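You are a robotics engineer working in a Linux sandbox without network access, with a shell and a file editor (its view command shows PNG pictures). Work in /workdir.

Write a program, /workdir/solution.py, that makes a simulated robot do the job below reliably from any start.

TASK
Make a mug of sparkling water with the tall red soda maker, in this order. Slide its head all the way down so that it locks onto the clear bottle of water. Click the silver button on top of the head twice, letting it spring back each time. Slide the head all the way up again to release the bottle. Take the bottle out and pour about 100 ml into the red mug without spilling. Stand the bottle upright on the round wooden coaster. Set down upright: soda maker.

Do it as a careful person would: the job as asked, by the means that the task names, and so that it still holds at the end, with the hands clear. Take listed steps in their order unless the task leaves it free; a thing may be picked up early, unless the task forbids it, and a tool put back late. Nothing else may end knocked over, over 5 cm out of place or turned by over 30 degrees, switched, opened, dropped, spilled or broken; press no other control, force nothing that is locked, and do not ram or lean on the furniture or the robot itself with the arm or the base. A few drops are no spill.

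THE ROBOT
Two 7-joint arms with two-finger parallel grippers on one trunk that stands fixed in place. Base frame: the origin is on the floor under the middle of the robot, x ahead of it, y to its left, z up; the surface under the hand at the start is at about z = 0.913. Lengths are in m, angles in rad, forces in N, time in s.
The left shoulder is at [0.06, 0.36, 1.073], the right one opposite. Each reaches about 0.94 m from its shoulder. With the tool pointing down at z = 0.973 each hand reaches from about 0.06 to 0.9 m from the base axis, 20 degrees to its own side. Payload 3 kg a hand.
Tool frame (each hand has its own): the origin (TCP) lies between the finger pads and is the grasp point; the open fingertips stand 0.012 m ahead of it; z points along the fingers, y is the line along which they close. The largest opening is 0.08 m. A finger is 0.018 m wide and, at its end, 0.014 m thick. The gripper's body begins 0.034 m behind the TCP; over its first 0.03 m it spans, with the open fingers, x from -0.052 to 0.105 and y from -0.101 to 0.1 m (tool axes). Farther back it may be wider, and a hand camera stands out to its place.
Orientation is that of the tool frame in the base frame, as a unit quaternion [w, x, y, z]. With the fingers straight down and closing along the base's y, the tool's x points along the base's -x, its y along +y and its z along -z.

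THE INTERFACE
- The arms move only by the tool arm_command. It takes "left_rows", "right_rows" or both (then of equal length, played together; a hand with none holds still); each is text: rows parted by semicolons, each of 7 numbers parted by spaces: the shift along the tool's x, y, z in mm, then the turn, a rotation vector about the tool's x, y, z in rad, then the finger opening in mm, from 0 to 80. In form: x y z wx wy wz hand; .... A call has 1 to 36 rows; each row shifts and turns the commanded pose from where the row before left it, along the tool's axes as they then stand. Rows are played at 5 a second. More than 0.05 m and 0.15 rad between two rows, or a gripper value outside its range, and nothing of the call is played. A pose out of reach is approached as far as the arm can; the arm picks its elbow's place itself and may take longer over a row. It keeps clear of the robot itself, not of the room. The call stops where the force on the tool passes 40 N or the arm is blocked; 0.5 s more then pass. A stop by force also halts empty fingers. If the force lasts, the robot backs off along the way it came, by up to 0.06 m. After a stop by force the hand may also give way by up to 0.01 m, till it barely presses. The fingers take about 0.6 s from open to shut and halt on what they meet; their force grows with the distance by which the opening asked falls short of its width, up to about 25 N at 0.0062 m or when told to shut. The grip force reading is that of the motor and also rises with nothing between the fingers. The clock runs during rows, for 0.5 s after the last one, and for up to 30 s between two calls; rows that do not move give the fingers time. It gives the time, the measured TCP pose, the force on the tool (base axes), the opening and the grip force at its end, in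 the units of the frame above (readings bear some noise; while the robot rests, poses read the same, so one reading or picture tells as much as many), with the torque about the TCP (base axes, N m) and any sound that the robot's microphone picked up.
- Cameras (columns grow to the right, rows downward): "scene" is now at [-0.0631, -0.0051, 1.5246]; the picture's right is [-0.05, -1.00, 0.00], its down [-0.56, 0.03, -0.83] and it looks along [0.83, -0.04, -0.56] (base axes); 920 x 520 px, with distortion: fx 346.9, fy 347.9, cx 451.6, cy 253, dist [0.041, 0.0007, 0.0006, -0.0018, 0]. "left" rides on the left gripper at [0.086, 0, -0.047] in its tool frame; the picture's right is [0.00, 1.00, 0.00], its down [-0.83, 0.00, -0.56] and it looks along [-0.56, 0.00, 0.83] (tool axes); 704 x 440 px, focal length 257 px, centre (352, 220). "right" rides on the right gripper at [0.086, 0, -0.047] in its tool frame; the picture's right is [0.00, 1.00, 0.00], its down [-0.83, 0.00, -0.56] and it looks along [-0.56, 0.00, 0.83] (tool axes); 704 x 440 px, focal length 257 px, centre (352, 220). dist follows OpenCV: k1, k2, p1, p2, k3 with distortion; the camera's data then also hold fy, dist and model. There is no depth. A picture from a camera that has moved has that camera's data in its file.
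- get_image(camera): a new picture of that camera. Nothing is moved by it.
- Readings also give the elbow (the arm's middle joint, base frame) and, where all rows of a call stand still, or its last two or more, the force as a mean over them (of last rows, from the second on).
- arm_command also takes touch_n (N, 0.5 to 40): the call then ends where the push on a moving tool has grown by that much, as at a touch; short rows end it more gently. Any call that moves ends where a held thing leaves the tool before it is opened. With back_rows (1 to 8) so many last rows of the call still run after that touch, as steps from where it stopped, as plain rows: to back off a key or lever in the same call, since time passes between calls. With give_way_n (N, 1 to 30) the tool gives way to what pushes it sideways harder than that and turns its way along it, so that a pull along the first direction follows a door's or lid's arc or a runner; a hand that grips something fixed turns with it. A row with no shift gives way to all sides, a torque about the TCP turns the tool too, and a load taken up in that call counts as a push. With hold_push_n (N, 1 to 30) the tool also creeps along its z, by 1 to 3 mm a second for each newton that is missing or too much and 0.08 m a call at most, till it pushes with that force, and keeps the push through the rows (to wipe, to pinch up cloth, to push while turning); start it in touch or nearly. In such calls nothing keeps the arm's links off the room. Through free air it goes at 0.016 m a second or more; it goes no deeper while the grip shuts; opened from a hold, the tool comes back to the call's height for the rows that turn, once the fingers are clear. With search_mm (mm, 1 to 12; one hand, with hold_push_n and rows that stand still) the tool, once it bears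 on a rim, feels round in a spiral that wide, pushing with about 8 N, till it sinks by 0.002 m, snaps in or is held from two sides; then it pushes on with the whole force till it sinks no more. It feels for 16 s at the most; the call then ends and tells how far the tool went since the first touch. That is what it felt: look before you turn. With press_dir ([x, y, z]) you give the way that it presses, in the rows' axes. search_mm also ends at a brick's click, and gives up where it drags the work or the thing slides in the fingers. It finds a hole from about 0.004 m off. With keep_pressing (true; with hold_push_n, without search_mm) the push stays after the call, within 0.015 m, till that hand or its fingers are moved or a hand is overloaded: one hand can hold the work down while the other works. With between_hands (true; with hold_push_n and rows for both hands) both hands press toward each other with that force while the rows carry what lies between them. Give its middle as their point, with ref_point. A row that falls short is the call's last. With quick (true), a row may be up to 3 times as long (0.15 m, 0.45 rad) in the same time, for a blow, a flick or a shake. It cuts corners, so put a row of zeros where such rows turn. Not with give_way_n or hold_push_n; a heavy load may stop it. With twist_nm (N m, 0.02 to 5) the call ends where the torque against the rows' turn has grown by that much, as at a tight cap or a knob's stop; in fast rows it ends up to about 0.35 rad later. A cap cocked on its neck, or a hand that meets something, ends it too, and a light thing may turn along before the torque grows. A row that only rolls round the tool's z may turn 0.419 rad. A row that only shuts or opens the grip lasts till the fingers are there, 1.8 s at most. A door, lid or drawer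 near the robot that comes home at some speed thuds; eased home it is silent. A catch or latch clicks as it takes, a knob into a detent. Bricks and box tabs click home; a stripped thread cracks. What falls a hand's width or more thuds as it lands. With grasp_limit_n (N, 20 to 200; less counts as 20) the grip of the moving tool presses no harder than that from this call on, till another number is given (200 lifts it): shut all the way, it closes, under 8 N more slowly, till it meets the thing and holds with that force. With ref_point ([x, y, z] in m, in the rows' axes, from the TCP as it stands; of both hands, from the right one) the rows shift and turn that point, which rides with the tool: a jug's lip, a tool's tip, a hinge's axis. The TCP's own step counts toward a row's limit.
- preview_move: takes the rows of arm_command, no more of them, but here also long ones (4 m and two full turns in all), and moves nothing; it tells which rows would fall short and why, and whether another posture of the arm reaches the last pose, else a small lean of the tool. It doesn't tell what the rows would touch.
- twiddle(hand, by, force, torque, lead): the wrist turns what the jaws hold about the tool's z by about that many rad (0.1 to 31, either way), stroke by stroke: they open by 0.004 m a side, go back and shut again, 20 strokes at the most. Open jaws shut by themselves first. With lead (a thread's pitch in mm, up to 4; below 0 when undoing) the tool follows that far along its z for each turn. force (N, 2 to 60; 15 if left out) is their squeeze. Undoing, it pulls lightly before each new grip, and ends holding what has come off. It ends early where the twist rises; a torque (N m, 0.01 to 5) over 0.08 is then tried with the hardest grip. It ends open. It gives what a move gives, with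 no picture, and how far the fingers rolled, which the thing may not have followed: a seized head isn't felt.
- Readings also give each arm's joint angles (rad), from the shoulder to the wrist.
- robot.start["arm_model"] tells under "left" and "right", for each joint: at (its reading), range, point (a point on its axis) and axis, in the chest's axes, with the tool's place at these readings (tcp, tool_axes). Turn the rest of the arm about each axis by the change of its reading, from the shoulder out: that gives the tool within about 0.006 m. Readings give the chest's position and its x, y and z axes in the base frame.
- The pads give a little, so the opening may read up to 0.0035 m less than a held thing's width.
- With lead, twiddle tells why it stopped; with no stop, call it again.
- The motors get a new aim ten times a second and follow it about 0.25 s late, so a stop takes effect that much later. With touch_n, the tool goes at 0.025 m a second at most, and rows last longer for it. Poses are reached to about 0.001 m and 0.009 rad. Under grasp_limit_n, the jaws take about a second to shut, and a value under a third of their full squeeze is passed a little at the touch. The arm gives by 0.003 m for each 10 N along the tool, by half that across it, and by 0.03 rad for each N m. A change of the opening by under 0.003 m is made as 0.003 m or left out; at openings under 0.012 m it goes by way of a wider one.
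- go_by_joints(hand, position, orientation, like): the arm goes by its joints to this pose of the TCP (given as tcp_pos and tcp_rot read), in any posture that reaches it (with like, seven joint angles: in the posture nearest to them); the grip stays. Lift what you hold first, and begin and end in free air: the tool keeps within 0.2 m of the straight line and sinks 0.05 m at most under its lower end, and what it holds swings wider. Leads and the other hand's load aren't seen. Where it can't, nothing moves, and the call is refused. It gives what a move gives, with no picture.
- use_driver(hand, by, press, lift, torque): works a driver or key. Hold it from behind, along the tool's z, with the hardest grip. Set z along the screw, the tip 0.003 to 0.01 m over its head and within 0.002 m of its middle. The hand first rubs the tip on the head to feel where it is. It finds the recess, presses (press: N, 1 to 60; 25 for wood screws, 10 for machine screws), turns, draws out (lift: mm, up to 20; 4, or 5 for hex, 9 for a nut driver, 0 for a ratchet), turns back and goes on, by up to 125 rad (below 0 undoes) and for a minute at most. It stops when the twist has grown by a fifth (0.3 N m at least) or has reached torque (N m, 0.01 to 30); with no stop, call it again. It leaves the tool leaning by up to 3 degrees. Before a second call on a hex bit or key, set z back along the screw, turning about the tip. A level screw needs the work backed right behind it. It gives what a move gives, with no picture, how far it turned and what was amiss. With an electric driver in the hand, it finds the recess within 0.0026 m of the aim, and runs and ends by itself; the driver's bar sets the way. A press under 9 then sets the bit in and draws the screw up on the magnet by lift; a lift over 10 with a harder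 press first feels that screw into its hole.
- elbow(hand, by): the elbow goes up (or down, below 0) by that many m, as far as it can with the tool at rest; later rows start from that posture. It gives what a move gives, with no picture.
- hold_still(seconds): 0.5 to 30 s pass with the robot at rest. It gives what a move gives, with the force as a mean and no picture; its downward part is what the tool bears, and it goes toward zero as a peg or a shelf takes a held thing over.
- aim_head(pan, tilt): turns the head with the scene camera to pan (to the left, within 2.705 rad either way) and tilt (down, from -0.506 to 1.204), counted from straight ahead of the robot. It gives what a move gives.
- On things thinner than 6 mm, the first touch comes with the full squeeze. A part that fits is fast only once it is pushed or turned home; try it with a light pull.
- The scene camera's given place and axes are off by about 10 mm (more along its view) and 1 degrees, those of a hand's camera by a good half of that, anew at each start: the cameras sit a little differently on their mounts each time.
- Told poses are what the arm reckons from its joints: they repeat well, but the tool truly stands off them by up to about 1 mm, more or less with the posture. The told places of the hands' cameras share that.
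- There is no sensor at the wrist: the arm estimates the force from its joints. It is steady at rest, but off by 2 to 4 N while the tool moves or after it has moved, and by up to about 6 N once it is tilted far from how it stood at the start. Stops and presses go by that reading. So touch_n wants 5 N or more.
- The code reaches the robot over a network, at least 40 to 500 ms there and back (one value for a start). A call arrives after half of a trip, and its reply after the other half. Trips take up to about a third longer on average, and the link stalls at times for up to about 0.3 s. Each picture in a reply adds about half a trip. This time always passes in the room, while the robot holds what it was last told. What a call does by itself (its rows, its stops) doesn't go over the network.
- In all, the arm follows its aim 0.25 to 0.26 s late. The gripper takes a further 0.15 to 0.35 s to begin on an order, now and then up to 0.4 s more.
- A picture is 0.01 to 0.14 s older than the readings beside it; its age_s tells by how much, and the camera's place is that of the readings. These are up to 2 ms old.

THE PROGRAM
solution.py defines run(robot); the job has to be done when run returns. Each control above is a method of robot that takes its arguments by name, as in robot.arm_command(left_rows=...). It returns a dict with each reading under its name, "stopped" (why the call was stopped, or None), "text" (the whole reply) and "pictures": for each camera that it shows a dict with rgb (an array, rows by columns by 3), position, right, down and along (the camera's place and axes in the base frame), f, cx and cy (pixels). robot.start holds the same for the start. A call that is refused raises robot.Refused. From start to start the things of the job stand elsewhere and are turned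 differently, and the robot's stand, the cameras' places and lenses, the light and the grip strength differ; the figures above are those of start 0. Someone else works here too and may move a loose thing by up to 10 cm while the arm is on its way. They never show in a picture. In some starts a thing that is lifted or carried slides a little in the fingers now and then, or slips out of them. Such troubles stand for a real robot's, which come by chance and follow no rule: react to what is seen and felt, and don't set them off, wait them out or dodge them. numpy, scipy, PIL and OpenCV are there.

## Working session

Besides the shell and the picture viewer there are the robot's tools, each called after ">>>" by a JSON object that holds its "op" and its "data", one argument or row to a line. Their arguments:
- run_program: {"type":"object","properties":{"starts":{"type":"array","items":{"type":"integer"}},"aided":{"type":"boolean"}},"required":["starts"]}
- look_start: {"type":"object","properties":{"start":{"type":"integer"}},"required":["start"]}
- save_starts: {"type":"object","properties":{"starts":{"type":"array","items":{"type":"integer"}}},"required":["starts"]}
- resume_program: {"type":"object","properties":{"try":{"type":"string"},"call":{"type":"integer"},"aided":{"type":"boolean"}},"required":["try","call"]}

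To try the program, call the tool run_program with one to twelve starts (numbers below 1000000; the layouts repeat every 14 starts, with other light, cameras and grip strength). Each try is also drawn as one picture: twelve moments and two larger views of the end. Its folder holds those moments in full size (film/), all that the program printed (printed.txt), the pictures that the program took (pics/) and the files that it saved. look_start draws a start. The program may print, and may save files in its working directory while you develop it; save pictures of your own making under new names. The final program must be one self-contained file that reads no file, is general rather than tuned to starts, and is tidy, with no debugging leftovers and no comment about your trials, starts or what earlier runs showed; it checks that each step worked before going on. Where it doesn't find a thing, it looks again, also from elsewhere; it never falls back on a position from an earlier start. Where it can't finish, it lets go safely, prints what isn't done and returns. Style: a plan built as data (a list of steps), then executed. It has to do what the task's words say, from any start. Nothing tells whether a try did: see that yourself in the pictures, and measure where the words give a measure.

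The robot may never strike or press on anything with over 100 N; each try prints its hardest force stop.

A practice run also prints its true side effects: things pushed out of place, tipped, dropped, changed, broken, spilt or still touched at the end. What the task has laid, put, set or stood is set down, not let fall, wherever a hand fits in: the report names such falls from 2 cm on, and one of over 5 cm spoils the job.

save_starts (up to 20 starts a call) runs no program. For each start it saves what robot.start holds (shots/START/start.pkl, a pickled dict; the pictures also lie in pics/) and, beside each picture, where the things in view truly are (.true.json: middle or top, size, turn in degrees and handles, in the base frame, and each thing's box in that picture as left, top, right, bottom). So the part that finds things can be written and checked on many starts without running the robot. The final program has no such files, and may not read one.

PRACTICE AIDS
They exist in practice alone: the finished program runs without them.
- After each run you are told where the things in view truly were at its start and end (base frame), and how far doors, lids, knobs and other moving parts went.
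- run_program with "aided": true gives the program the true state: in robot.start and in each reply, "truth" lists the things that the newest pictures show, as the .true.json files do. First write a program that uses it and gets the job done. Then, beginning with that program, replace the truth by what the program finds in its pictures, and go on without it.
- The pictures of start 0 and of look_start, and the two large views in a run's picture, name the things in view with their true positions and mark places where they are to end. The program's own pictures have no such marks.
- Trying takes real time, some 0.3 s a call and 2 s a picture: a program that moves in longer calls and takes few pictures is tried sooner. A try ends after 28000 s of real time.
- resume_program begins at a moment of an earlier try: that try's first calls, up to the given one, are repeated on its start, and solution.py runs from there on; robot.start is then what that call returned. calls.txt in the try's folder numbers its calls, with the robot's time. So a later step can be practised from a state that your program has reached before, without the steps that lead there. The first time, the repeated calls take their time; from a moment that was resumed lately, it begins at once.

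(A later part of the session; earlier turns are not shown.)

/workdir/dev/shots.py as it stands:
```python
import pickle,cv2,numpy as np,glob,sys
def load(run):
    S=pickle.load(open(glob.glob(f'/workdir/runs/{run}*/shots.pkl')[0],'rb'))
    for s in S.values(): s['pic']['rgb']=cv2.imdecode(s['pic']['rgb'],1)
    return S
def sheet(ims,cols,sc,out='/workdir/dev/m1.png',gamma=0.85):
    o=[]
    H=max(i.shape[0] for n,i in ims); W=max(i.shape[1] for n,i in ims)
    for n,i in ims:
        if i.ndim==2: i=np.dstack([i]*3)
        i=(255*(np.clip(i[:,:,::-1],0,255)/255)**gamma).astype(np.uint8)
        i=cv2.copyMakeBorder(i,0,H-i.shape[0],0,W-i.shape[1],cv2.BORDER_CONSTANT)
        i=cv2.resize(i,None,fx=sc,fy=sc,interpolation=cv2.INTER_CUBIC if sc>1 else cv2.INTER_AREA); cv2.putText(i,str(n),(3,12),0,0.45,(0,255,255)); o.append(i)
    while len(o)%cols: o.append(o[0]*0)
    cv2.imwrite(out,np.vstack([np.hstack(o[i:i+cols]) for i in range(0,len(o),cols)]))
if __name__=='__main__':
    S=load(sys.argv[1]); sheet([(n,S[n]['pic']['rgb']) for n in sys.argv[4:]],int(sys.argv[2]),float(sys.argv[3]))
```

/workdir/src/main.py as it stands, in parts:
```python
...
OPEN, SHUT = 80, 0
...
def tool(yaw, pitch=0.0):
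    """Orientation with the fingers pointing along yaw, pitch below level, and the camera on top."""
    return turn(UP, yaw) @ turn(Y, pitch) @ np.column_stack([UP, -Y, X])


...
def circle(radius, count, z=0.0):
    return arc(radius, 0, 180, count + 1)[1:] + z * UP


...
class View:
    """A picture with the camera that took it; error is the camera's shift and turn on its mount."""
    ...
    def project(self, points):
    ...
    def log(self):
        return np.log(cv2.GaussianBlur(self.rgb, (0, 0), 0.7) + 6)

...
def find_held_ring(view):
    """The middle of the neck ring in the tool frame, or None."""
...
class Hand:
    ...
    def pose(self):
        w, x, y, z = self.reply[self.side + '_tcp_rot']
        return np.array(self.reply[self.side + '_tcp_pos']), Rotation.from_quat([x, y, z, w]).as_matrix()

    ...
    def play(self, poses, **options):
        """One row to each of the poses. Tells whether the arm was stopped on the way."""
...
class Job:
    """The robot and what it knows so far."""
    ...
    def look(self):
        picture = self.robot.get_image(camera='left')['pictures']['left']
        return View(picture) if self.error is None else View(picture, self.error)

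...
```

```bash
cd /workdir/runs; for s in 28 41; do echo == $s; sed -n '10,60p' 020_start$s/log.txt | cut -c1-170; done; for s in 29 36 39; do echo == $s; grep -E "slide_head|lower_head " 020_start$s/log.txt | cut -c1-150; done
```

```text
== 28
    camera_error [0.0007, -0.0037, 0.0075, 0.0001, 0.0016, 0.0041] 0.5s 
    find_button [0.7786, -0.1701, 1.301] 0.2s 
26.8 find_maker>sight_maker [0.6544, -0.1697, 1.3347] F [2.0, 2.0, -0.0] 0.0 
    find_button [0.7792, -0.1703, 1.301] 0.0s 
    find_facing -0.25 0.1s 
29.1 lower_head [0.7085, -0.1701, 1.3002] F [2.0, 2.0, 0.0] 0.0 
34.5 lower_head>slide_head>touch [0.708, -0.17, 1.1988] F [3.0, 1.0, 13.0] 0.0 
35.8 find_maker_again>withdraw [0.6939, -0.1625, 1.1988] F [2.0, 2.0, 1.0] 0.01 ['stops so far: 1, the hardest at 40 N', 'stopped in row 3 (left hand): the force on the t
37.9 find_maker_again>withdraw [0.5898, -0.1287, 1.1974] F [4.0, 2.0, -1.0] 0.0 ['stops so far: 1, the hardest at 40 N']
39.8 find_maker_again>withdraw [0.5903, -0.1283, 1.3296] F [2.0, 4.0, -1.0] 0.0 ['stops so far: 1, the hardest at 40 N']
41.5 find_maker_again>find_maker [0.5009, -0.1689, 1.4022] F [3.0, 2.0, -0.0] 0.0 ['stops so far: 1, the hardest at 40 N']
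    find_button None 0.2s 
    find_button [0.7757, -0.1698, 1.218] 0.1s 
44.9 find_maker_again>find_maker>sight_maker [0.6512, -0.1694, 1.254] F [2.0, 2.0, 0.0] 0.0 ['stops so far: 1, the hardest at 40 N']
    find_button [0.7764, -0.17, 1.218] 0.0s 
    find_facing -1.5 0.1s 
47.1 lower_head [0.7051, -0.1683, 1.2188] F [1.0, 1.0, -0.0] 0.0 ['stops so far: 1, the hardest at 40 N']
49.1 lower_head>slide_head>touch [0.7051, -0.1677, 1.1991] F [3.0, 1.0, 12.0] 0.0 ['stops so far: 1, the hardest at 40 N']
51.2 let_go>withdraw [0.602, -0.1315, 1.1901] F [3.0, 1.0, -1.0] 0.0 ['stops so far: 1, the hardest at 40 N']
53.1 let_go>withdraw [0.6022, -0.1316, 1.3288] F [2.0, 2.0, -2.0] 0.0 ['stops so far: 1, the hardest at 40 N']
== 41
    camera_error [0.0024, 0.0003, 0.0049, 0.0007, 0.0121, 0.0052] 0.6s 
    find_button [0.8307, 0.0803, 1.301] 0.2s 
26.5 find_maker>sight_maker [0.7062, 0.0808, 1.3349] F [1.0, 1.0, -1.0] 0.0 
    find_button [0.829, 0.0805, 1.301] 0.0s 
    find_facing -0.25 0.1s 
28.8 lower_head [0.757, 0.0804, 1.3006] F [0.0, 1.0, -2.0] 0.0 
34.1 lower_head>slide_head>touch [0.7569, 0.0817, 1.1979] F [2.0, 1.0, 11.0] 0.0 
35.2 find_maker_again>withdraw [0.7509, 0.081, 1.1977] F [1.0, 2.0, -1.0] 0.0057 ['stops so far: 1, the hardest at 40 N', 'stopped in row 2 (left hand): the force on the 
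37.3 find_maker_again>withdraw [0.6467, 0.0479, 1.1975] F [2.0, 0.0, -2.0] 0.0 ['stops so far: 1, the hardest at 40 N']
39.2 find_maker_again>withdraw [0.6458, 0.048, 1.3282] F [0.0, 1.0, -3.0] 0.0 ['stops so far: 1, the hardest at 40 N']
40.8 find_maker_again>find_maker [0.5486, 0.082, 1.3999] F [2.0, 1.0, -2.0] 0.0 ['stops so far: 1, the hardest at 40 N']
    find_button None 0.3s 
    find_button [0.83, 0.0804, 1.218] 0.1s 
44.0 find_maker_again>find_maker>sight_maker [0.7052, 0.0821, 1.2535] F [1.0, 1.0, -1.0] 0.0 ['stops so far: 1, the hardest at 40 N']
    find_button [0.8284, 0.0803, 1.218] 0.0s 
    find_facing -0.5 0.1s 
46.0 lower_head [0.7565, 0.0825, 1.2185] F [2.0, 2.0, -4.0] 0.0 ['stops so far: 1, the hardest at 40 N']
47.9 lower_head>slide_head>touch [0.7566, 0.0816, 1.1977] F [2.0, -0.0, 10.0] 0.0 ['stops so far: 1, the hardest at 40 N']
49.1 let_go>withdraw [0.7545, 0.0821, 1.1978] F [2.0, -0.0, -1.0] 0.0 ['stops so far: 2, the hardest at 40 N', 'stopped in row 2 (left hand): the force on the tool passed
== 29
24.5 lower_head [0.7068, -0.0696, 1.3017] F [-2.0, -0.0, 4.0] 0.0 
29.6 lower_head>slide_head>touch [0.7064, -0.0691, 1.1986] F [-1.0, -2.0, 18.0] 0.0 
38.8 lower_head [0.7057, -0.069, 1.2196] F [-2.0, 0.0, 4.0] 0.0 
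41.1 lower_head>slide_head>touch [0.7062, -0.0688, 1.1987] F [-2.0, -2.0, 4.0] 0.0 ['stopped in row 3 (left hand): the force on the tool changed by as
42.3 lower_head>slide_head [0.706, -0.0692, 1.2187] F [-2.0, -1.0, 2.0] 0.0 
43.4 lower_head [0.6964, -0.0698, 1.2516] F [-1.0, -1.0, 3.0] 0.0 
71.6 raise_head>slide_head>touch [0.7065, -0.07, 1.2537] F [-3.0, -1.0, -6.0] 0.0 ['stopped in row 11 (left hand): the force on the tool changed by as
72.8 raise_head>slide_head [0.7065, -0.0693, 1.2343] F [-1.0, -1.0, 4.0] 0.0 
== 36
23.0 lower_head [0.7087, 0.03, 1.3023] F [2.0, -1.0, 1.0] 0.0 
28.0 lower_head>slide_head>touch [0.7078, 0.0309, 1.1991] F [2.0, -1.0, 15.0] 0.0 
37.0 lower_head [0.7073, 0.0305, 1.2195] F [2.0, -1.0, 0.0] 0.0 
38.7 lower_head>slide_head>touch [0.7072, 0.0307, 1.1991] F [2.0, -2.0, 14.0] 0.0 
47.6 lower_head [0.706, 0.0312, 1.2197] F [2.0, -1.0, 0.0] 0.0 
49.7 lower_head>slide_head>touch [0.7059, 0.0309, 1.1992] F [2.0, 0.0, 3.0] 0.0 ['stopped in row 3 (left hand): the force on the tool changed by as mu
50.9 lower_head>slide_head [0.7064, 0.0313, 1.219] F [3.0, -1.0, 2.0] 0.0 
52.0 lower_head [0.6962, 0.0306, 1.2524] F [2.0, -2.0, -0.0] 0.0 
79.6 raise_head>slide_head>touch [0.7057, 0.0306, 1.2544] F [1.0, -1.0, -7.0] 0.0 ['stopped in row 11 (left hand): the force on the tool changed by as
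80.7 raise_head>slide_head [0.7066, 0.0301, 1.2346] F [2.0, -1.0, 1.0] 0.0 
== 39
26.6 lower_head [0.7083, -0.1707, 1.3012] F [6.0, -2.0, 2.0] 0.0 
31.7 lower_head>slide_head>touch [0.7082, -0.1703, 1.1994] F [6.0, -4.0, 14.0] 0.0 
41.5 lower_head [0.7052, -0.169, 1.2181] F [5.0, -2.0, 3.0] 0.0 
43.7 lower_head>slide_head>touch [0.7052, -0.1686, 1.1991] F [5.0, -2.0, 6.0] 0.0 ['stopped in row 3 (left hand): the force on the tool changed by as 
45.0 lower_head>slide_head [0.7056, -0.1687, 1.2188] F [4.0, -4.0, 2.0] 0.0 
46.0 lower_head [0.696, -0.1674, 1.2523] F [5.0, -4.0, 2.0] 0.0 
76.1 raise_head>slide_head>touch [0.7054, -0.168, 1.2544] F [4.0, -4.0, -8.0] 0.0 ['stopped in row 11 (left hand): the force on the tool changed by as
77.4 raise_head>slide_head [0.706, -0.1669, 1.235] F [6.0, -2.0, 3.0] 0.0 
```

```bash
cd /workdir/runs; for s in 29 32; do echo == $s; grep -A14 -m1 "take_bottle " 020_start$s/log.txt | cut -c1-200; done; echo; for s in 31 33 34 35 36 37 38 39; do echo == $s; grep -E "take_bottle" 020_start$s/log.txt | sed -n '5,8p' | cut -c1-120; done
```

```text
== 29
77.1 take_bottle [0.6384, -0.069, 1.202] F [-2.0, -2.0, 3.0] 0.0801 
78.0 take_bottle>pick_up>grip [0.6387, -0.0693, 1.2018] F [-2.0, -1.0, 4.0] 0.0801 
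79.4 take_bottle>pick_up [0.6741, -0.1032, 1.1419] F [-2.0, -1.0, 4.0] 0.0801 
    find_standing_ring [0.7789, -0.0695, 1.1378] 0.1s 
81.4 take_bottle>pick_up [0.7602, -0.076, 1.1414] F [-2.0, -1.0, 4.0] 0.0801 
    find_standing_ring [0.7789, -0.0685, 1.1383] 0.1s 
82.9 take_bottle>pick_up [0.776, -0.07, 1.1416] F [-2.0, -1.0, 4.0] 0.0801 
84.8 take_bottle>pick_up>grip [0.7757, -0.0705, 1.1419] F [-2.0, -2.0, 4.0] 0.0493 
86.1 take_bottle>pick_up [0.7762, -0.07, 1.1498] F [-2.0, -2.0, -3.0] 0.0493 
87.9 take_bottle [0.6968, -0.0696, 1.1504] F [-1.0, -1.0, 4.0] 0.0 ['stopped in row 6 (left hand): the held thing left the tool; the comman']
89.3 take_bottle [0.6388, -0.0692, 1.1502] F [-1.0, -0.0, 3.0] 0.0 
91.6 take_bottle>survey>carry [0.6388, -0.0692, 1.3285] F [-2.0, -1.0, 2.0] 0.0 
92.4 take_bottle>survey>carry [0.6387, -0.0691, 1.3283] F [-1.0, -2.0, 2.0] 0.0 
97.3 pour>carry [0.3043, -0.0583, 1.3279] F [-2.0, -1.0, 4.0] 0.0 
98.5 pour>carry [0.3048, -0.0581, 1.2615] F [-2.0, -2.0, 5.0] 0.0 
== 32
65.4 take_bottle [0.692, -0.0202, 1.2018] F [-2.0, 0.0, -1.0] 0.0801 
66.2 take_bottle>pick_up>grip [0.6922, -0.0206, 1.2014] F [-1.0, 0.0, -1.0] 0.0801 
67.5 take_bottle>pick_up [0.7274, -0.0547, 1.1412] F [-1.0, 0.0, -0.0] 0.0801 
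    find_standing_ring [0.8344, -0.0206, 1.1373] 0.1s 
69.2 take_bottle>pick_up [0.8171, -0.0266, 1.1408] F [-1.0, -0.0, -1.0] 0.0801 
    find_standing_ring [0.8309, -0.0206, 1.1383] 0.1s 
70.4 take_bottle>pick_up [0.8269, -0.0212, 1.1414] F [-2.0, -0.0, -1.0] 0.0801 
72.2 take_bottle>pick_up>grip [0.8264, -0.0213, 1.1427] F [-1.0, -1.0, 2.0] 0.0495 
74.1 take_bottle>pick_up [0.8272, -0.0205, 1.1515] F [-1.0, 1.0, -6.0] 0.0495 
76.0 take_bottle [0.7337, -0.0201, 1.1514] F [-1.0, -0.0, -1.0] 0.0 ['stopped in row 7 (left hand): the held thing left the tool; the comman']
77.9 take_bottle [0.6916, -0.0206, 1.1512] F [0.0, 1.0, -1.0] 0.0 
80.1 take_bottle>survey>carry [0.692, -0.0206, 1.3273] F [-1.0, -0.0, -1.0] 0.0 
80.8 take_bottle>survey>carry [0.6918, -0.0206, 1.3272] F [-1.0, -1.0, -1.0] 0.0 
85.8 pour>carry [0.3531, -0.2053, 1.3275] F [-0.0, 1.0, -2.0] 0.0 
86.9 pour>carry [0.3536, -0.2049, 1.2616] F [0.0, -1.0, -1.0] 0.0 

== 31
71.7 take_bottle>pick_up [0.7758, 0.2293, 1.141] F [-0.0, 0.0, 0.0] 0.08 
73.5 take_bottle>pick_up>grip [0.7759, 0.2284, 1.1415] F [0.0, 0.0, 0.0] 0.0496 
74.8 take_bottle>pick_up [0.7762, 0.2285, 1.1496] F [-0.0, 0.0, -4.0] 0.0496 
77.4 take_bottle [0.6419, 0.2325, 1.15] F [1.0, 1.0, -4.0] 0.0496 
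== 33
93.3 take_bottle>pick_up [0.7752, -0.073, 1.1416] F [3.0, -1.0, 1.0] 0.0795 
95.5 take_bottle>pick_up>grip [0.7752, -0.0733, 1.1421] F [4.0, -2.0, 2.0] 0.0495 
97.0 take_bottle>pick_up [0.7753, -0.0724, 1.1514] F [4.0, -2.0, -3.0] 0.0495 
100.0 take_bottle [0.6388, -0.0706, 1.1505] F [4.0, -1.0, -4.0] 0.0495 
== 34
73.3 take_bottle>pick_up [0.7767, -0.1679, 1.1416] F [-2.0, 1.0, -2.0] 0.08 
75.0 take_bottle>pick_up>grip [0.7771, -0.1684, 1.1422] F [-0.0, -1.0, 1.0] 0.0494 
76.4 take_bottle>pick_up [0.7775, -0.1685, 1.15] F [-2.0, -2.0, -7.0] 0.0494 
79.0 take_bottle [0.6411, -0.1703, 1.1513] F [1.0, -1.0, -7.0] 0.0494 
== 35
77.1 take_bottle>pick_up [0.7772, -0.0707, 1.143] F [1.0, -6.0, 3.0] 0.0794 
79.1 take_bottle>pick_up>grip [0.7771, -0.0709, 1.1431] F [1.0, -6.0, 3.0] 0.0494 
80.4 take_bottle>pick_up [0.7774, -0.0711, 1.1505] F [-1.0, -6.0, -2.0] 0.0494 
83.2 take_bottle [0.6412, -0.0699, 1.152] F [1.0, -6.0, -2.0] 0.0494 
== 36
90.0 take_bottle>pick_up [0.7728, 0.029, 1.1424] F [1.0, -0.0, 1.0] 0.0798 
91.7 take_bottle>pick_up>grip [0.7729, 0.0287, 1.1425] F [1.0, -1.0, 1.0] 0.0495 
92.9 take_bottle>pick_up [0.7734, 0.0287, 1.1513] F [2.0, -1.0, -4.0] 0.0495 
95.5 take_bottle [0.6384, 0.0319, 1.1509] F [1.0, -1.0, -4.0] 0.0495 
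== 37
78.2 take_bottle>pick_up [0.7777, -0.1688, 1.1411] F [-3.0, 0.0, -2.0] 0.08 
80.0 take_bottle>pick_up>grip [0.7778, -0.1689, 1.1413] F [-3.0, 0.0, -1.0] 0.0499 
81.4 take_bottle>pick_up [0.778, -0.1689, 1.1504] F [-3.0, -0.0, -7.0] 0.0499 
84.1 take_bottle [0.6423, -0.1705, 1.1507] F [-3.0, -2.0, -7.0] 0.0499 
== 38
71.8 take_bottle>pick_up [0.8264, -0.0215, 1.1421] F [-1.0, -3.0, 0.0] 0.0798 
73.7 take_bottle>pick_up>grip [0.8265, -0.0216, 1.1418] F [-1.0, -3.0, 0.0] 0.0493 
74.9 take_bottle>pick_up [0.827, -0.0216, 1.1499] F [-0.0, -4.0, -6.0] 0.0493 
77.8 take_bottle [0.6893, -0.0192, 1.1501] F [-1.0, -3.0, -5.0] 0.0493 
== 39
88.2 take_bottle>pick_up [0.7737, -0.1687, 1.1431] F [6.0, -4.0, 2.0] 0.08 
90.2 take_bottle>pick_up>grip [0.7738, -0.1684, 1.1429] F [6.0, -5.0, 2.0] 0.0495 
91.4 take_bottle>pick_up [0.7738, -0.1691, 1.1518] F [5.0, -2.0, -4.0] 0.0495 
94.1 take_bottle [0.6385, -0.1655, 1.1513] F [6.0, -4.0, 0.0] 0.0495 
```

```bash
cd /workdir; ls runs/020_start29/film runs/020_start32/film; grep -n "arm_command" runs/020_start29/calls.txt | sed -n '36,50p'; sed -n '1,200p' runs/020_start29/calls.txt | grep -n "8[4-9]\.[0-9] s"; grep -E " 7[2-7]\.[0-9] s" runs/020_start32/calls.txt; ls runs/020_start29/pics | grep png | tr '\n' ' '
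```

```text
runs/020_start29/film:
00_0s.png
01_12s.png
02_30s.png
03_48s.png
04_65s.png
05_83s.png
06_94s.png
07_118s.png
08_143s.png
09_173s.png
10_206s.png
11_238s.png

runs/020_start32/film:
00_0s.png
01_12s.png
02_34s.png
03_52s.png
04_72s.png
05_93s.png
06_111s.png
07_142s.png
08_175s.png
09_208s.png
10_264s.png
11_295s.png
47:47 72.8 s arm_command
48:48 73.9 s arm_command
49:49 75.3 s arm_command
51:51 77.1 s arm_command
52:52 78.0 s arm_command
53:53 79.4 s arm_command
55:55 81.4 s arm_command
57:57 82.9 s arm_command
58:58 84.8 s arm_command
59:59 86.1 s arm_command
60:60 87.9 s arm_command
61:61 89.3 s arm_command
62:62 91.6 s arm_command
63:63 92.4 s arm_command
66:66 97.3 s arm_command
58:58 84.8 s arm_command
59:59 86.1 s arm_command
60:60 87.9 s arm_command
61:61 89.3 s arm_command
114:114 185.2 s arm_command
115:115 187.2 s arm_command
116:116 189.3 s arm_command
117:117 189.4 s get_image
50 72.2 s arm_command
51 74.1 s arm_command
52 76.0 s arm_command
53 77.9 s arm_command
000_left.png 000_right.png 000_scene.png 008_scene.png 012_left.png 016_left.png 017_left.png 020_left.png 027_left.png 030_left.png 037_left.png 045_left.png 052_left.png 062_left.png 067_left.png 069_left.png 081_scene.png 084_left.png 087_left.png 089_left.png 093_left.png 097_left.png 100_left.png 104_left.png 108_left.png 111_left.png 115_left.png 119_left.png 124_left.png 134_left.png 143_left.png 152_left.png 162_left.png 
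```

View /workdir/runs/020_start29/film.png

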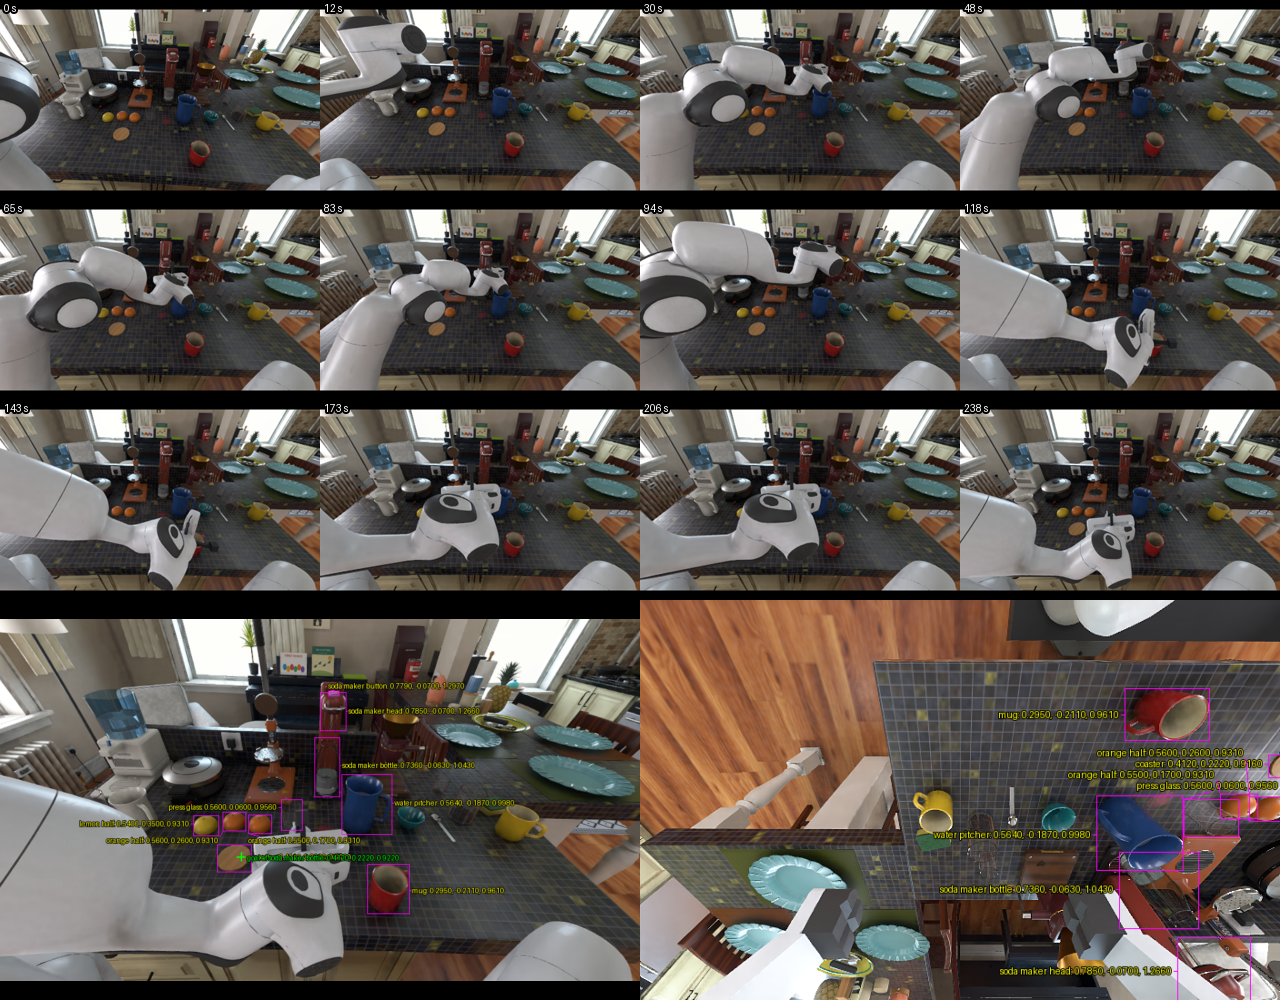

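```bash
cd /workdir; cat > dev/probe_slip.py <<'EOF'

def run(robot):
    job = Job(robot); hand = job.hand; hand.opening = SHUT
    ims=[]
    for k in range(14):
        stopped = hand.play([(hand.aim[0] - 0.006 * X, hand.aim[1])])
        r = hand.reply
        b = [t for t in r.get('truth', []) if 'bottle' in str(t)]
        print(k, r['t'], np.round(hand.pose[0], 4), np.round(r['left_force'], 1), np.round(r['left_ft_torque'], 2), hand.gap, r['left_gripper_force'], r['stopped'])
        if k in (0, 4, 6, 8, 10, 13): job.look()
EOF
cat src/main.py dev/probe_slip.py > solution.py
```

```text
(no output)
```

>>> {"op": "resume_program", "data": {
  "try": "020_start29",
  "call": 59
}}

```text
start 29: the program ran to its end; ended at 100 s after 20 calls; force stops 0; side effects: soda bottle is still touched; picture: runs/021_start29/film.png
truly, at the start (base frame, m): soda maker head middle [0.786, -0.07, 1.266], slid to 0.0 (shut 0.0, open 0.083); soda maker button middle [0.78, -0.07, 1.297], slid to -0.0 (shut 0.0, open 0.004); soda maker bottle middle [0.78, -0.07, 1.043], turned -90.0 degrees; mug middle [0.295, -0.211, 0.961], turned -58.0 degrees; coaster middle [0.412, 0.222, 0.916], turned 157.0 degrees
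truly, at the end (base frame, m): soda maker head middle [0.785, -0.07, 1.266], slid to 0.0 (shut 0.0, open 0.083); soda maker button middle [0.779, -0.07, 1.297], slid to -0.0 (shut 0.0, open 0.004); soda maker bottle middle [0.692, -0.07, 1.046], turned -82.0 degrees; mug middle [0.295, -0.211, 0.961], turned -58.0 degrees; coaster middle [0.412, 0.222, 0.916], turned 157.0 degrees; soda maker middle [0.829, -0.07, 1.113], turned -90.0 degrees; water pitcher middle [0.564, -0.187, 0.998], turned -110.0 degrees; coffee mill hopper middle [0.81, -0.32, 1.171], turned -90.0 degrees; press glass middle [0.56, 0.06, 0.956], turned -90.0 degrees; citrus press lever middle [0.822, 0.16, 1.316], turned to -75.0 degrees (shut -75.0, open 0.0); citrus press middle [0.79, 0.16, 1.039], turned -90.0 degrees; coffee mill middle [0.83, -0.327, 1.029], turned -90.0 degrees; orange half middle [0.55, 0.17, 0.931], turned -90.0 degrees; grounds cup middle [0.57, -0.35, 0.938], turned -90.0 degrees; coffee mill crank middle [0.81, -0.448, 1.038], turned to -0.0 degrees (shut 0.0, open 360.0); orange half middle [0.56, 0.26, 0.931], turned -90.0 degrees
truly, parts that move: soda maker head slides from 0 (shut) to 83 (open) mm: 0 at the start, 0 to 83 on the way, 0 at the end; soda maker button slides from 0 (shut) to 4 (open) mm: -0 at the start, -0 to 3.5 on the way, -0 at the end; citrus press lever turns from -75 (shut) to 0 (open) degrees: -75 at the start, -75 to -75 on the way, -75 at the end; coffee mill crank turns from 0 (shut) to 360 (open) degrees: -0 at the start, -0 to -0 on the way, -0 at the end
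0 86.9 [ 0.7704 -0.0699  1.1503] [-0.5 -0.3 -0.2] [-0.24  0.82  0.34] 0.0508 0.8 None
1 88.7 [ 0.7638 -0.0702  1.1501] [-1.3 -0.3  4.1] [-0.23  0.7   0.19] 0.0508 24.9 None
2 89.5 [ 0.7588 -0.0702  1.1504] [-0.7 -1.5  3. ] [-0.22  0.6   0.43] 0.0508 24.6 None
3 90.5 [ 0.7528 -0.0702  1.1505] [0.8 0.1 3.7] [-0.22  0.71  0.4 ] 0.0508 24.8 None
4 91.5 [ 0.7464 -0.0704  1.1506] [-1.4 -0.5  4. ] [-0.23  0.71  0.23] 0.0508 24.7 None
5 92.5 [ 0.7405 -0.0701  1.1506] [-0.1 -1.2  2.4] [-0.17  0.66  0.44] 0.0508 25.0 None
6 93.3 [ 0.7345 -0.0701  1.1507] [-0.1 -1.2  3.1] [-0.33  0.71  0.4 ] 0.0508 25.2 None
7 94.3 [ 0.7288 -0.0705  1.1508] [-0.2 -1.2 -1.4] [-0.15  0.71  0.45] 0.0508 25.0 None
8 95.1 [ 0.7225 -0.0701  1.151 ] [-0.9 -0.8 -1. ] [-0.11  0.77  0.44] 0.0508 24.4 None
9 96.3 [ 0.7165 -0.0699  1.1517] [-1.7 -0.4 -1.7] [-0.2   0.71  0.24] 0.0508 24.5 None
10 97.2 [ 0.7099 -0.0707  1.1511] [-0.4  0.  -1.4] [-0.19  0.75  0.34] 0.0508 24.9 None
11 98.3 [ 0.7043 -0.0706  1.1515] [-1.2 -0.7 -0.5] [-0.26  0.77  0.36] 0.0508 24.4 None
12 99.1 [ 0.6982 -0.0703  1.1513] [ 0.2 -1.2 -1.1] [-0.26  0.75  0.27] 0.0511 25.0 None
13 100.0 [ 0.6919 -0.0706  1.1512] [-0.6 -0.3 -2.2] [-0.09  0.53  0.27] 0.0511 25.1 None
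```

```bash
cd /workdir/runs; cat > ../dev/doses.py <<'EOF'
import sys,re,glob
for d in sorted(sum([glob.glob(a) for a in sys.argv[1:]],[])):
    out=[]
    for l in open(d+'/log.txt'):
        w=l.split()
        if w[0]=='dose': out.append('%.1f'%float(w[-1]))
        elif w[0]=='water_in_mug': out.append('>%.0f'%float(w[1]))
        elif w[0]=='find_held_ring':
            m=re.findall(r'-?\d+\.\d+',l.split(']')[0]); out.append('(%.0f,%.0f)'%(1000*float(m[0])+3.5,1000*float(m[2])-4) if len(m)==3 else '(None)')
        elif w[0]=='find_free_spot': out.append('ASIDE')
        elif w[0]=='find_coaster': out.append('C'+l.split('find_coaster')[1].rsplit(' ',2)[0].replace(' ',''))
        elif w[0]=='find_standing_ring' and any(o.startswith('C') for o in out): out.append('R'+l.split('find_standing_ring')[1].rsplit(' ',2)[0].replace(' ',''))
    print(d.split('/')[-1],' '.join(out).replace(' >','>').replace(' (0,0)','.'))
EOF
python ../dev/doses.py '019*' '020_start3[13456789]'; python ../dev/doses.py 020_start29 020_start32; grep -B2 -A22 find_free_spot 020_start34/log.txt | cut -c1-130 | head -60
```

```text
019_start16 (0,0).. 80.0>0. 82.0>0. 84.0>22 (-2,1) 86.0>71 (-2,1) 86.5>96. C[0.4341,0.3271,0.919] R[0.4357,0.3255,1.1248] C[0.4343,0.3279,0.919]
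020_start31 (1,-1).. 80.0>0 (0,-1) 82.0>0 (-1,0) 84.0>12. 86.0>71 (0,-1) 86.4>92 (0,-1) 86.3>108. C[0.4314,0.3295,0.919] R[0.4328,0.3331,1.1238] C[0.4318,0.3301,0.919]
020_start33 (-1,1) (1,0). 80.0>0. 82.0>0 (-1,1) 84.0>17 (-1,1) 86.0>81 (-1,1) 85.8>101 (-3,1) C[0.253,-0.0206,0.919] R[0.2667,-0.0228,1.1233] C[0.254,-0.0205,0.919] R[0.2667,-0.0228,1.1233] R[0.2523,-0.022,1.1243] C[0.254,-0.0205,0.919]
020_start34 (-1,-1) (-12,-1) (-2,-1) (-13,0) (-5,-1) ASIDE (1,-1) (2,-1) (3,-2) 80.0>0 (1,-1) 82.0>0 (1,-1) 84.0>17 (2,-1) 86.0>74 (2,-1) 86.3>101 (-2,0) C[0.3837,0.1688,0.919] R[0.3848,0.173,1.1248] C[0.3838,0.1687,0.919]
020_start35 (-8,2) ASIDE (1,0) (1,0) (-1,1) 80.0>0 (0,1) 82.0>0 (0,1) 84.0>24 (0,1) 86.0>81 (0,1) 85.9>101 (-8,1) C[0.3327,0.1462,0.919] R[0.3332,0.1457,1.1238] C[0.3328,0.1473,0.919]
020_start36 (-1,1) (0,1) (-1,1) 80.0>0 (0,1) 82.0>0 (-1,1) 84.0>19 (-1,1) 86.0>78 (2,0) 86.0>101 (2,0) C[0.3019,0.3458,0.919] R[0.3024,0.3504,1.1243] C[0.3012,0.3474,0.919]
020_start37 (2,-1) (2,-1) (2,-1) 80.0>0 (2,-1) 82.0>0 (2,-1) 84.0>24 (2,-1) 86.0>78 (2,-1) 86.1>103 (2,-1) C[0.2833,0.1008,0.919] R[0.2846,0.1021,1.1243] C[0.2847,0.1017,0.919]
020_start38 (-3,1) (-3,1) (-1,0) 80.0>0. 82.0>0. 84.0>26. 86.0>85 (-2,1) 85.6>101 (-1,0) C[0.3957,0.2165,0.919] R[0.3971,0.2189,1.1233] C[0.397,0.218,0.919]
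020_start39 (-1,0) (-2,0) (-2,0) 80.0>0 (-2,0) 82.0>0 (-2,0) 84.0>26 (-1,0) 86.0>90 (-2,0) 85.3>101 (-2,0) C[0.4053,0.0443,0.919] R[0.4067,0.0434,1.1253] C[0.406,0.0445,0.919]
020_start29 (None) (None) (-6,-3) 80.0>0 (None) 82.0>0 (None) 84.0>0 (None) 86.0>0 (None) 88.0>0 (None) 90.0>0 (None) 92.0>0 (None) 94.0>0 (None) (None) ASIDE (None) ASIDE (None) ASIDE (None) ASIDE (None) ASIDE ASIDE
020_start32 (None) (None) (None) 80.0>0 (None) 82.0>0 (None) 84.0>0 (None) 86.0>0 (None) 88.0>0 (None) 90.0>0 (None) 92.0>0 (None) 94.0>0 (None) (None) (None) (None) 80.0>0 (None) 82.0>0 (None) 84.0>0 (None) 86.0>0 (None) 88.0>0 (None) 90.0>0 (None) 92.0>0 (None) 94.0>0 (None) (None) (None) (None) 80.0>0 (None) 82.0>0 (None) 84.0>0 (None) 86.0>0 (None) (None) (None) (None) (None) (None) (None) (None) (None) (None) ASIDE
106.5 pour>carry [0.4186, -0.1753, 1.2751] F [-3.0, 0.0, -7.0] 0.0497 
    find_held_ring [-0.0085, 0.0, 0.003] 0.2s 
    find_free_spot [0.3952, -0.0694, 0.913] 0.0s 
108.3 pour>set_aside>carry [0.3965, -0.0694, 1.2758] F [-1.0, -1.0, -5.0] 0.0497 
109.1 pour>set_aside>carry [0.3961, -0.0689, 1.2488] F [-2.0, -0.0, -6.0] 0.0497 
109.9 pour>set_aside>set_down [0.3934, -0.0682, 1.2489] F [-2.0, -0.0, -8.0] 0.0497 
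111.8 pour>set_aside>set_down [0.3932, -0.0688, 1.144] F [-2.0, -0.0, -6.0] 0.0497 
114.6 pour>set_aside>set_down>touch [0.3937, -0.069, 1.1275] F [-2.0, -1.0, -4.0] 0.0497 ['stopped in row 11 (left hand): the forc
115.8 pour>set_aside>set_down>grip [0.3935, -0.0685, 1.1276] F [-2.0, -2.0, -2.0] 0.0796 
    find_standing_ring [0.398, -0.0646, 1.1188] 0.4s 
117.2 pour>pick_up>grip [0.3934, -0.0685, 1.1275] F [-2.0, -2.0, -2.0] 0.0796 
118.0 pour>pick_up [0.3797, -0.0574, 1.1218] F [-0.0, -1.0, -1.0] 0.0796 
    find_standing_ring [0.399, -0.0646, 1.1178] 0.1s 
119.4 pour>pick_up [0.3956, -0.0633, 1.1208] F [-2.0, 2.0, -2.0] 0.0796 
121.2 pour>pick_up>grip [0.3954, -0.0636, 1.1211] F [-2.0, -0.0, -2.0] 0.0501 
122.3 pour>pick_up [0.3952, -0.0632, 1.1307] F [-3.0, -0.0, -8.0] 0.0501 
124.2 pour>carry [0.3955, -0.0628, 1.2617] F [-2.0, -0.0, -7.0] 0.0501 
125.6 pour>carry [0.417, -0.1739, 1.2616] F [-1.0, 0.0, -7.0] 0.0501 
    find_held_ring [-0.0025, 0.0, 0.003] 0.2s 
129.4 pour>fill_mug [0.3594, -0.214, 1.2359] F [-1.0, -1.0, -6.0] 0.0499 
    follow_mug [0.4034, -0.297, 1.0086] 0.0s 
    find_held_ring [-0.0015, 0.0, 0.003] 0.2s 
131.6 pour>fill_mug [0.3856, -0.2474, 1.1497] F [-2.0, 1.0, -7.0] 0.0499 
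    follow_mug [0.4033, -0.2965, 1.0084] 0.0s 
    find_held_ring [-0.0005, 0.0, 0.002] 0.2s 
```

```bash
cd /workdir/runs; grep -A32 -m1 "stand_on_coaster>carry" 020_start33/log.txt | cut -c1-150; grep -B1 -A16 -m1 "pour>carry" 020_start34/log.txt | cut -c1-130; ls 020_start34/pics | grep png | tr '\n' ' '; echo; ls 020_start33/pics | grep png | tr '\n' ' '; cat ../dev/geo.py | head -40
```

```text
165.3 stand_on_coaster>carry [0.2625, -0.0238, 1.2646] F [5.0, -1.0, -2.0] 0.0495 
166.5 stand_on_coaster>carry [0.2625, -0.0239, 1.249] F [5.0, -0.0, -1.0] 0.0495 
168.2 stand_on_coaster [0.1539, -0.023, 1.2506] F [6.0, -0.0, -2.0] 0.0495 
    find_held_ring [-0.0065, 0.0, 0.005] 0.2s 
    find_coaster [0.253, -0.0206, 0.919] 0.0s 
171.1 stand_on_coaster>set_down [0.2492, -0.0223, 1.249] F [6.0, -1.0, -2.0] 0.0495 
173.3 stand_on_coaster>set_down [0.2489, -0.0223, 1.1482] F [6.0, -1.0, -0.0] 0.0495 
176.5 stand_on_coaster>set_down>touch [0.2487, -0.0218, 1.133] F [5.0, -1.0, -2.0] 0.0495 ['stopped in row 11 (left hand): the force on the tool chang
178.1 stand_on_coaster>set_down>grip [0.2487, -0.022, 1.1331] F [5.0, -1.0, 2.0] 0.0799 
    find_standing_ring [0.2667, -0.0228, 1.1233] 0.4s 
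181.1 stand_on_coaster [0.163, -0.0212, 1.1266] F [5.0, -1.0, 2.0] 0.0799 
    find_coaster [0.254, -0.0205, 0.919] 0.0s 
183.1 stand_on_coaster>pick_up>grip [0.1629, -0.0215, 1.1265] F [5.0, -1.0, 2.0] 0.0799 
185.0 stand_on_coaster>pick_up [0.2474, -0.0232, 1.1263] F [4.0, 0.0, 3.0] 0.0799 
    find_standing_ring [0.2667, -0.0228, 1.1233] 0.1s 
187.3 stand_on_coaster>pick_up [0.2622, -0.0218, 1.1268] F [4.0, -0.0, 2.0] 0.0799 
189.6 stand_on_coaster>pick_up>grip [0.263, -0.0221, 1.1267] F [4.0, 0.0, 2.0] 0.0498 
191.1 stand_on_coaster>pick_up [0.263, -0.0216, 1.1349] F [5.0, -0.0, -3.0] 0.0498 
192.2 stand_on_coaster>set_down [0.2498, -0.0202, 1.1356] F [6.0, 0.0, -2.0] 0.0498 
193.4 stand_on_coaster>set_down [0.2497, -0.0202, 1.1355] F [6.0, 1.0, -2.0] 0.0498 
195.8 stand_on_coaster>set_down>touch [0.2493, -0.0209, 1.127] F [5.0, 0.0, -1.0] 0.0498 ['stopped in row 7 (left hand): the force on the tool changed
197.4 stand_on_coaster>set_down>grip [0.2493, -0.021, 1.1272] F [4.0, -0.0, 2.0] 0.0799 
    find_standing_ring [0.2523, -0.022, 1.1243] 0.4s 
200.7 stand_on_coaster [0.1541, -0.0203, 1.1274] F [7.0, -0.0, 1.0] 0.0799 ['left hand out of reach, approached as far as the arm can: row 6 (row 6']
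    find_coaster [0.254, -0.0205, 0.919] 0.0s 
203.9 finish>withdraw [0.1545, -0.0204, 1.3286] F [4.0, -1.0, 1.0] 0.0799 
207.4 finish>stand_aside [0.4507, 0.3598, 1.4192] F [4.0, -2.0, 2.0] 0.0799 
209.8 finish>stand_aside [0.5002, 0.3602, 1.3797] F [3.0, -1.0, 2.0] 0.0799 
82.0 take_bottle>survey>carry [0.6419, -0.1698, 1.3281] F [-1.0, 1.0, -8.0] 0.0494 
86.1 pour>carry [0.4241, -0.1823, 1.3288] F [-3.0, -1.0, -6.0] 0.0494 
87.3 pour>carry [0.4234, -0.1828, 1.2621] F [-3.0, 1.0, -5.0] 0.0494 
    find_held_ring [-0.0045, 0.0, 0.003] 0.3s 
91.3 pour>fill_mug [0.3654, -0.2232, 1.2374] F [-1.0, 1.0, -6.0] 0.0494 
    follow_mug [0.4034, -0.2971, 1.0085] 0.0s 
    find_held_ring [-0.0155, 0.0, 0.003] 0.2s 
93.0 pour [0.409, -0.2368, 1.2295] F [-1.0, 0.0, -7.0] 0.0494 
96.1 pour [0.4194, -0.1746, 1.2742] F [-4.0, -1.0, -6.0] 0.0494 
96.9 pour>carry [0.4193, -0.1746, 1.2744] F [-3.0, -1.0, -5.0] 0.0494 
    find_held_ring [-0.0055, 0.0, 0.003] 0.2s 
100.7 pour>fill_mug [0.3586, -0.217, 1.238] F [-1.0, -1.0, -6.0] 0.0494 
    follow_mug [0.4037, -0.297, 1.0085] 0.0s 
    find_held_ring [-0.0165, 0.0, 0.004] 0.2s 
102.5 pour [0.409, -0.2371, 1.2301] F [-2.0, 0.0, -6.0] 0.0495 
105.8 pour [0.4187, -0.1751, 1.2754] F [-3.0, -0.0, -7.0] 0.0497 
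106.5 pour>carry [0.4186, -0.1753, 1.2751] F [-3.0, 0.0, -7.0] 0.0497 
    find_held_ring [-0.0085, 0.0, 0.003] 0.2s 
000_left.png 000_right.png 000_scene.png 008_scene.png 013_left.png 016_left.png 017_left.png 020_left.png 027_left.png 035_left.png 042_left.png 053_left.png 058_left.png 060_left.png 070_scene.png 073_left.png 076_left.png 081_left.png 083_left.png 088_left.png 097_left.png 100_left.png 107_left.png 110_left.png 112_left.png 116_left.png 119_left.png 123_left.png 126_left.png 130_left.png 138_left.png 145_left.png 147_left.png 153_scene.png 
000_left.png 000_right.png 000_scene.png 008_scene.png 013_left.png 016_left.png 018_left.png 020_left.png 028_left.png 036_left.png 044_left.png 054_left.png 060_left.png 062_left.png 072_scene.png 075_left.png 078_left.png 081_left.png 085_left.png 089_left.png 093_left.png 096_left.png 100_left.png 109_left.png 115_left.png 117_left.png 120_left.png 130_left.png 132_left.png 138_scene.png import numpy as np,cv2,pickle,json
def load(path):
    if path.endswith('.pkl'): return pickle.load(open(path,'rb'))
    p=json.load(open(path.replace('.png','.json')))
    p={k:(np.array(v) if isinstance(v,list) else v) for k,v in p.items()}
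    p['rgb']=cv2.imread(path)[:,:,::-1].copy(); return p
def proj(p,X):
    d=np.asarray(X,float)-p['position']; z=d@p['along']; x=d@p['right']/z; y=d@p['down']/z
    if 'dist' in p:
        k1,k2,p1,p2,k3=p['dist']; r2=x*x+y*y; k=1+k1*r2+k2*r2**2+k3*r2**3
        x,y=x*k+2*p1*x*y+p2*(r2+2*x*x), y*k+p1*(r2+2*y*y)+2*p2*x*y
    return np.stack([p['f']*x+p['cx'],p.get('fy',p['f'])*y+p['cy']],-1)
def axial(p,c,z0,z1,w,res,gain=1.0,grid=True):
    "silhouette view: column = distance of the ray from the axis, row = height at closest approach"
    c=np.array(c[:2]); d=c-p['position'][:2]; D=np.linalg.norm(d); e=d/D; n=np.array([e[1],-e[0]])
    r=np.arange(-w,w,res); z=np.arange(z1,z0,-res)
    s=r/D; co=np.sqrt(1-s*s)
    xy=p['position'][:2]+(D*co)[:,None]*(co[:,None]*e+s[:,None]*n)
    X=np.concatenate([np.broadcast_to(xy,(len(z),len(r),2)),np.broadcast_to(z[:,None,None],(len(z),len(r),1))],-1)
    uv=(proj(p,X)-0.5).astype(np.float32)
    im=cv2.remap(p['rgb'][:,:,::-1].copy(),uv[...,0],uv[...,1],cv2.INTER_CUBIC)
    im=(255*np.clip(im/255*gain,0,1)**0.7).astype(np.uint8)
    if grid:
        for zz in np.arange(np.ceil(z0*100),z1*100):
            y=int((z1-zz/100)/res); cv2.line(im,(0,y),(8,y),(0,255,255),1); cv2.putText(im,'%d'%(zz*10),(10,y+4),0,0.35,(0,255,255))
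            for rr in np.arange(-int(w*100),w*100):
                cv2.circle(im,(int((rr/100+w)/res),y),0,(0,255,0) if rr else (255,255,0),2 if rr==0 else 1)
    return im
```

```bash
cd /workdir/dev; cat > hv.py <<'EOF'
import sys,re,numpy as np,cv2
sys.path.insert(0,'/workdir/src'); sys.path.insert(0,'/workdir/dev')
import main as M, geo
from shots import sheet
def err(run):
    for l in open(f'/workdir/runs/{run}/log.txt'):
        if 'camera_error [' in l: return np.array(eval(l[l.index('['):l.index(']')+1]))
def view(run,n,cam='left'):
    p=geo.load(f'/workdir/runs/{run}/pics/{int(n):03d}_{cam}.png')
    return M.View(p,err(run)) if cam=='left' else M.View(p)
def draw(im,v,pts,sc,off,col=(0,255,0)):
    for u in (v.project(pts)-off+0.5)*sc-0.5: cv2.circle(im,(int(round(u[0])),int(round(u[1]))),1,col,-1)
if __name__=='__main__':
    run=sys.argv[1]; ims=[]
    for n in sys.argv[2:]:
        v=view(run,n); h=M.find_held_ring(v); pos,R=v.tool_pose
        off=np.array([252,250]); im=cv2.resize(v.rgb[250:440,252:452].astype(np.uint8),None,fx=2.2,fy=2.2,interpolation=cv2.INTER_CUBIC)
        if h is not None: draw(im,v,pos+R@h+M.circle(M.RING_RADIUS,24)@(R@M.tool(0)).T,2.2,off)
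        ims.append((f'{n} {h}',im))
    sheet(ims,3,1)
EOF
python hv.py 020_start34 73 76 81 83 88 110
```

```text
(no output)
```

View /workdir/dev/m1.png

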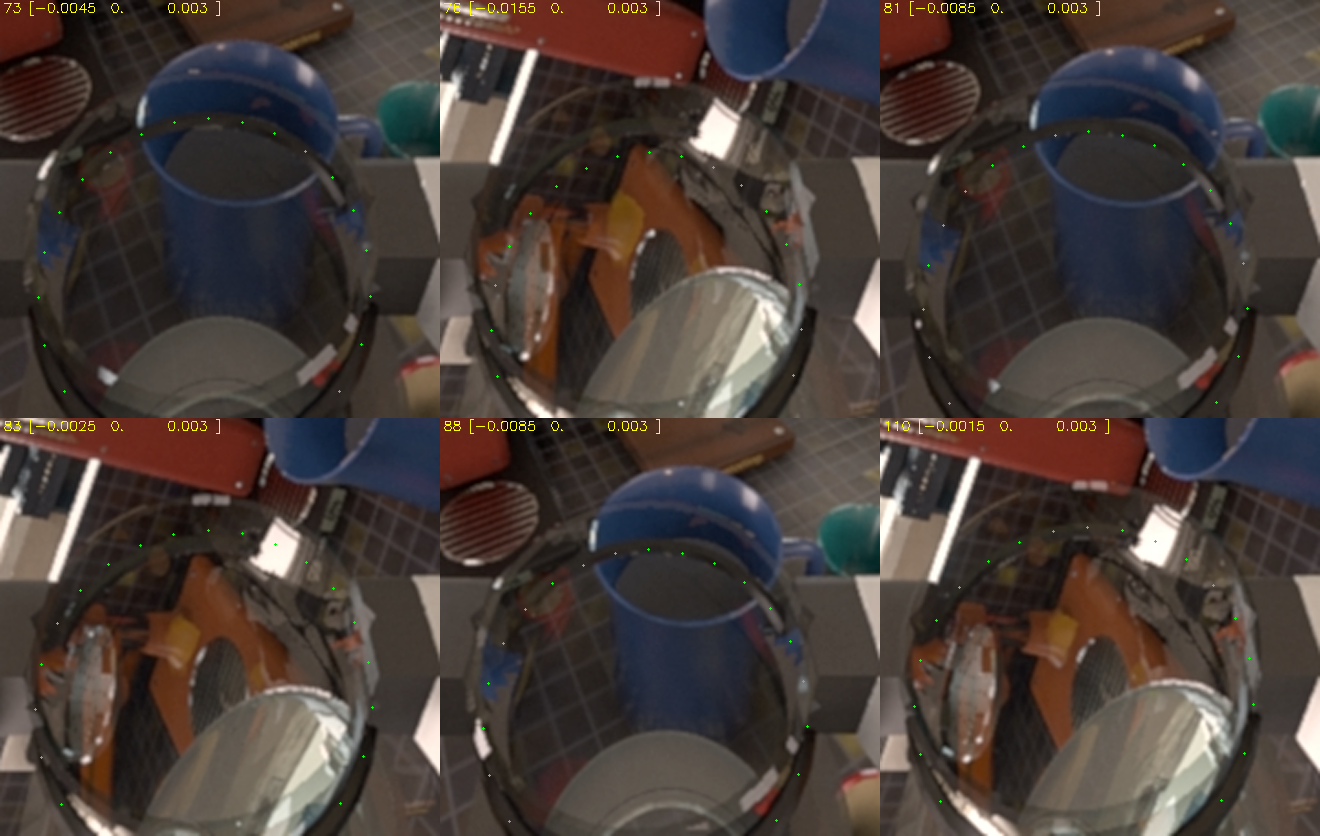

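```bash
cd /workdir/dev; cat > hv2.py <<'EOF'
from hv import *
ims=[]
for run,n in [('020_start34',76),('020_start34',88),('020_start33',75),('020_start33',109),('020_start35',73),('021_start29',None)]:
    if n is None:
        import glob; f=sorted(glob.glob('/workdir/runs/021_start29/pics/*_left.png'))[-1]; rgb=geo.load(f)['rgb']
    else:
        try: rgb=view(run,n).rgb.astype(np.uint8)
        except Exception as e: print(run,n,e); continue
    ims.append((f'{run} {n}',cv2.resize(rgb[270:440,232:472],None,fx=2.7,fy=2.7,interpolation=cv2.INTER_CUBIC)))
sheet(ims,2,1,gamma=0.7)
EOF
ls ../runs/020_start35/pics | grep png | tr '\n' ' '; python hv2.py
```

```text
000_left.png 000_right.png 000_scene.png 008_scene.png 013_left.png 016_left.png 017_left.png 020_left.png 027_left.png 035_left.png 043_left.png 052_left.png 057_left.png 059_left.png 069_scene.png 073_left.png 081_left.png 085_left.png 092_left.png 095_left.png 097_left.png 101_left.png 104_left.png 108_left.png 112_left.png 115_left.png 124_left.png 129_left.png 132_left.png 137_scene.png 
```

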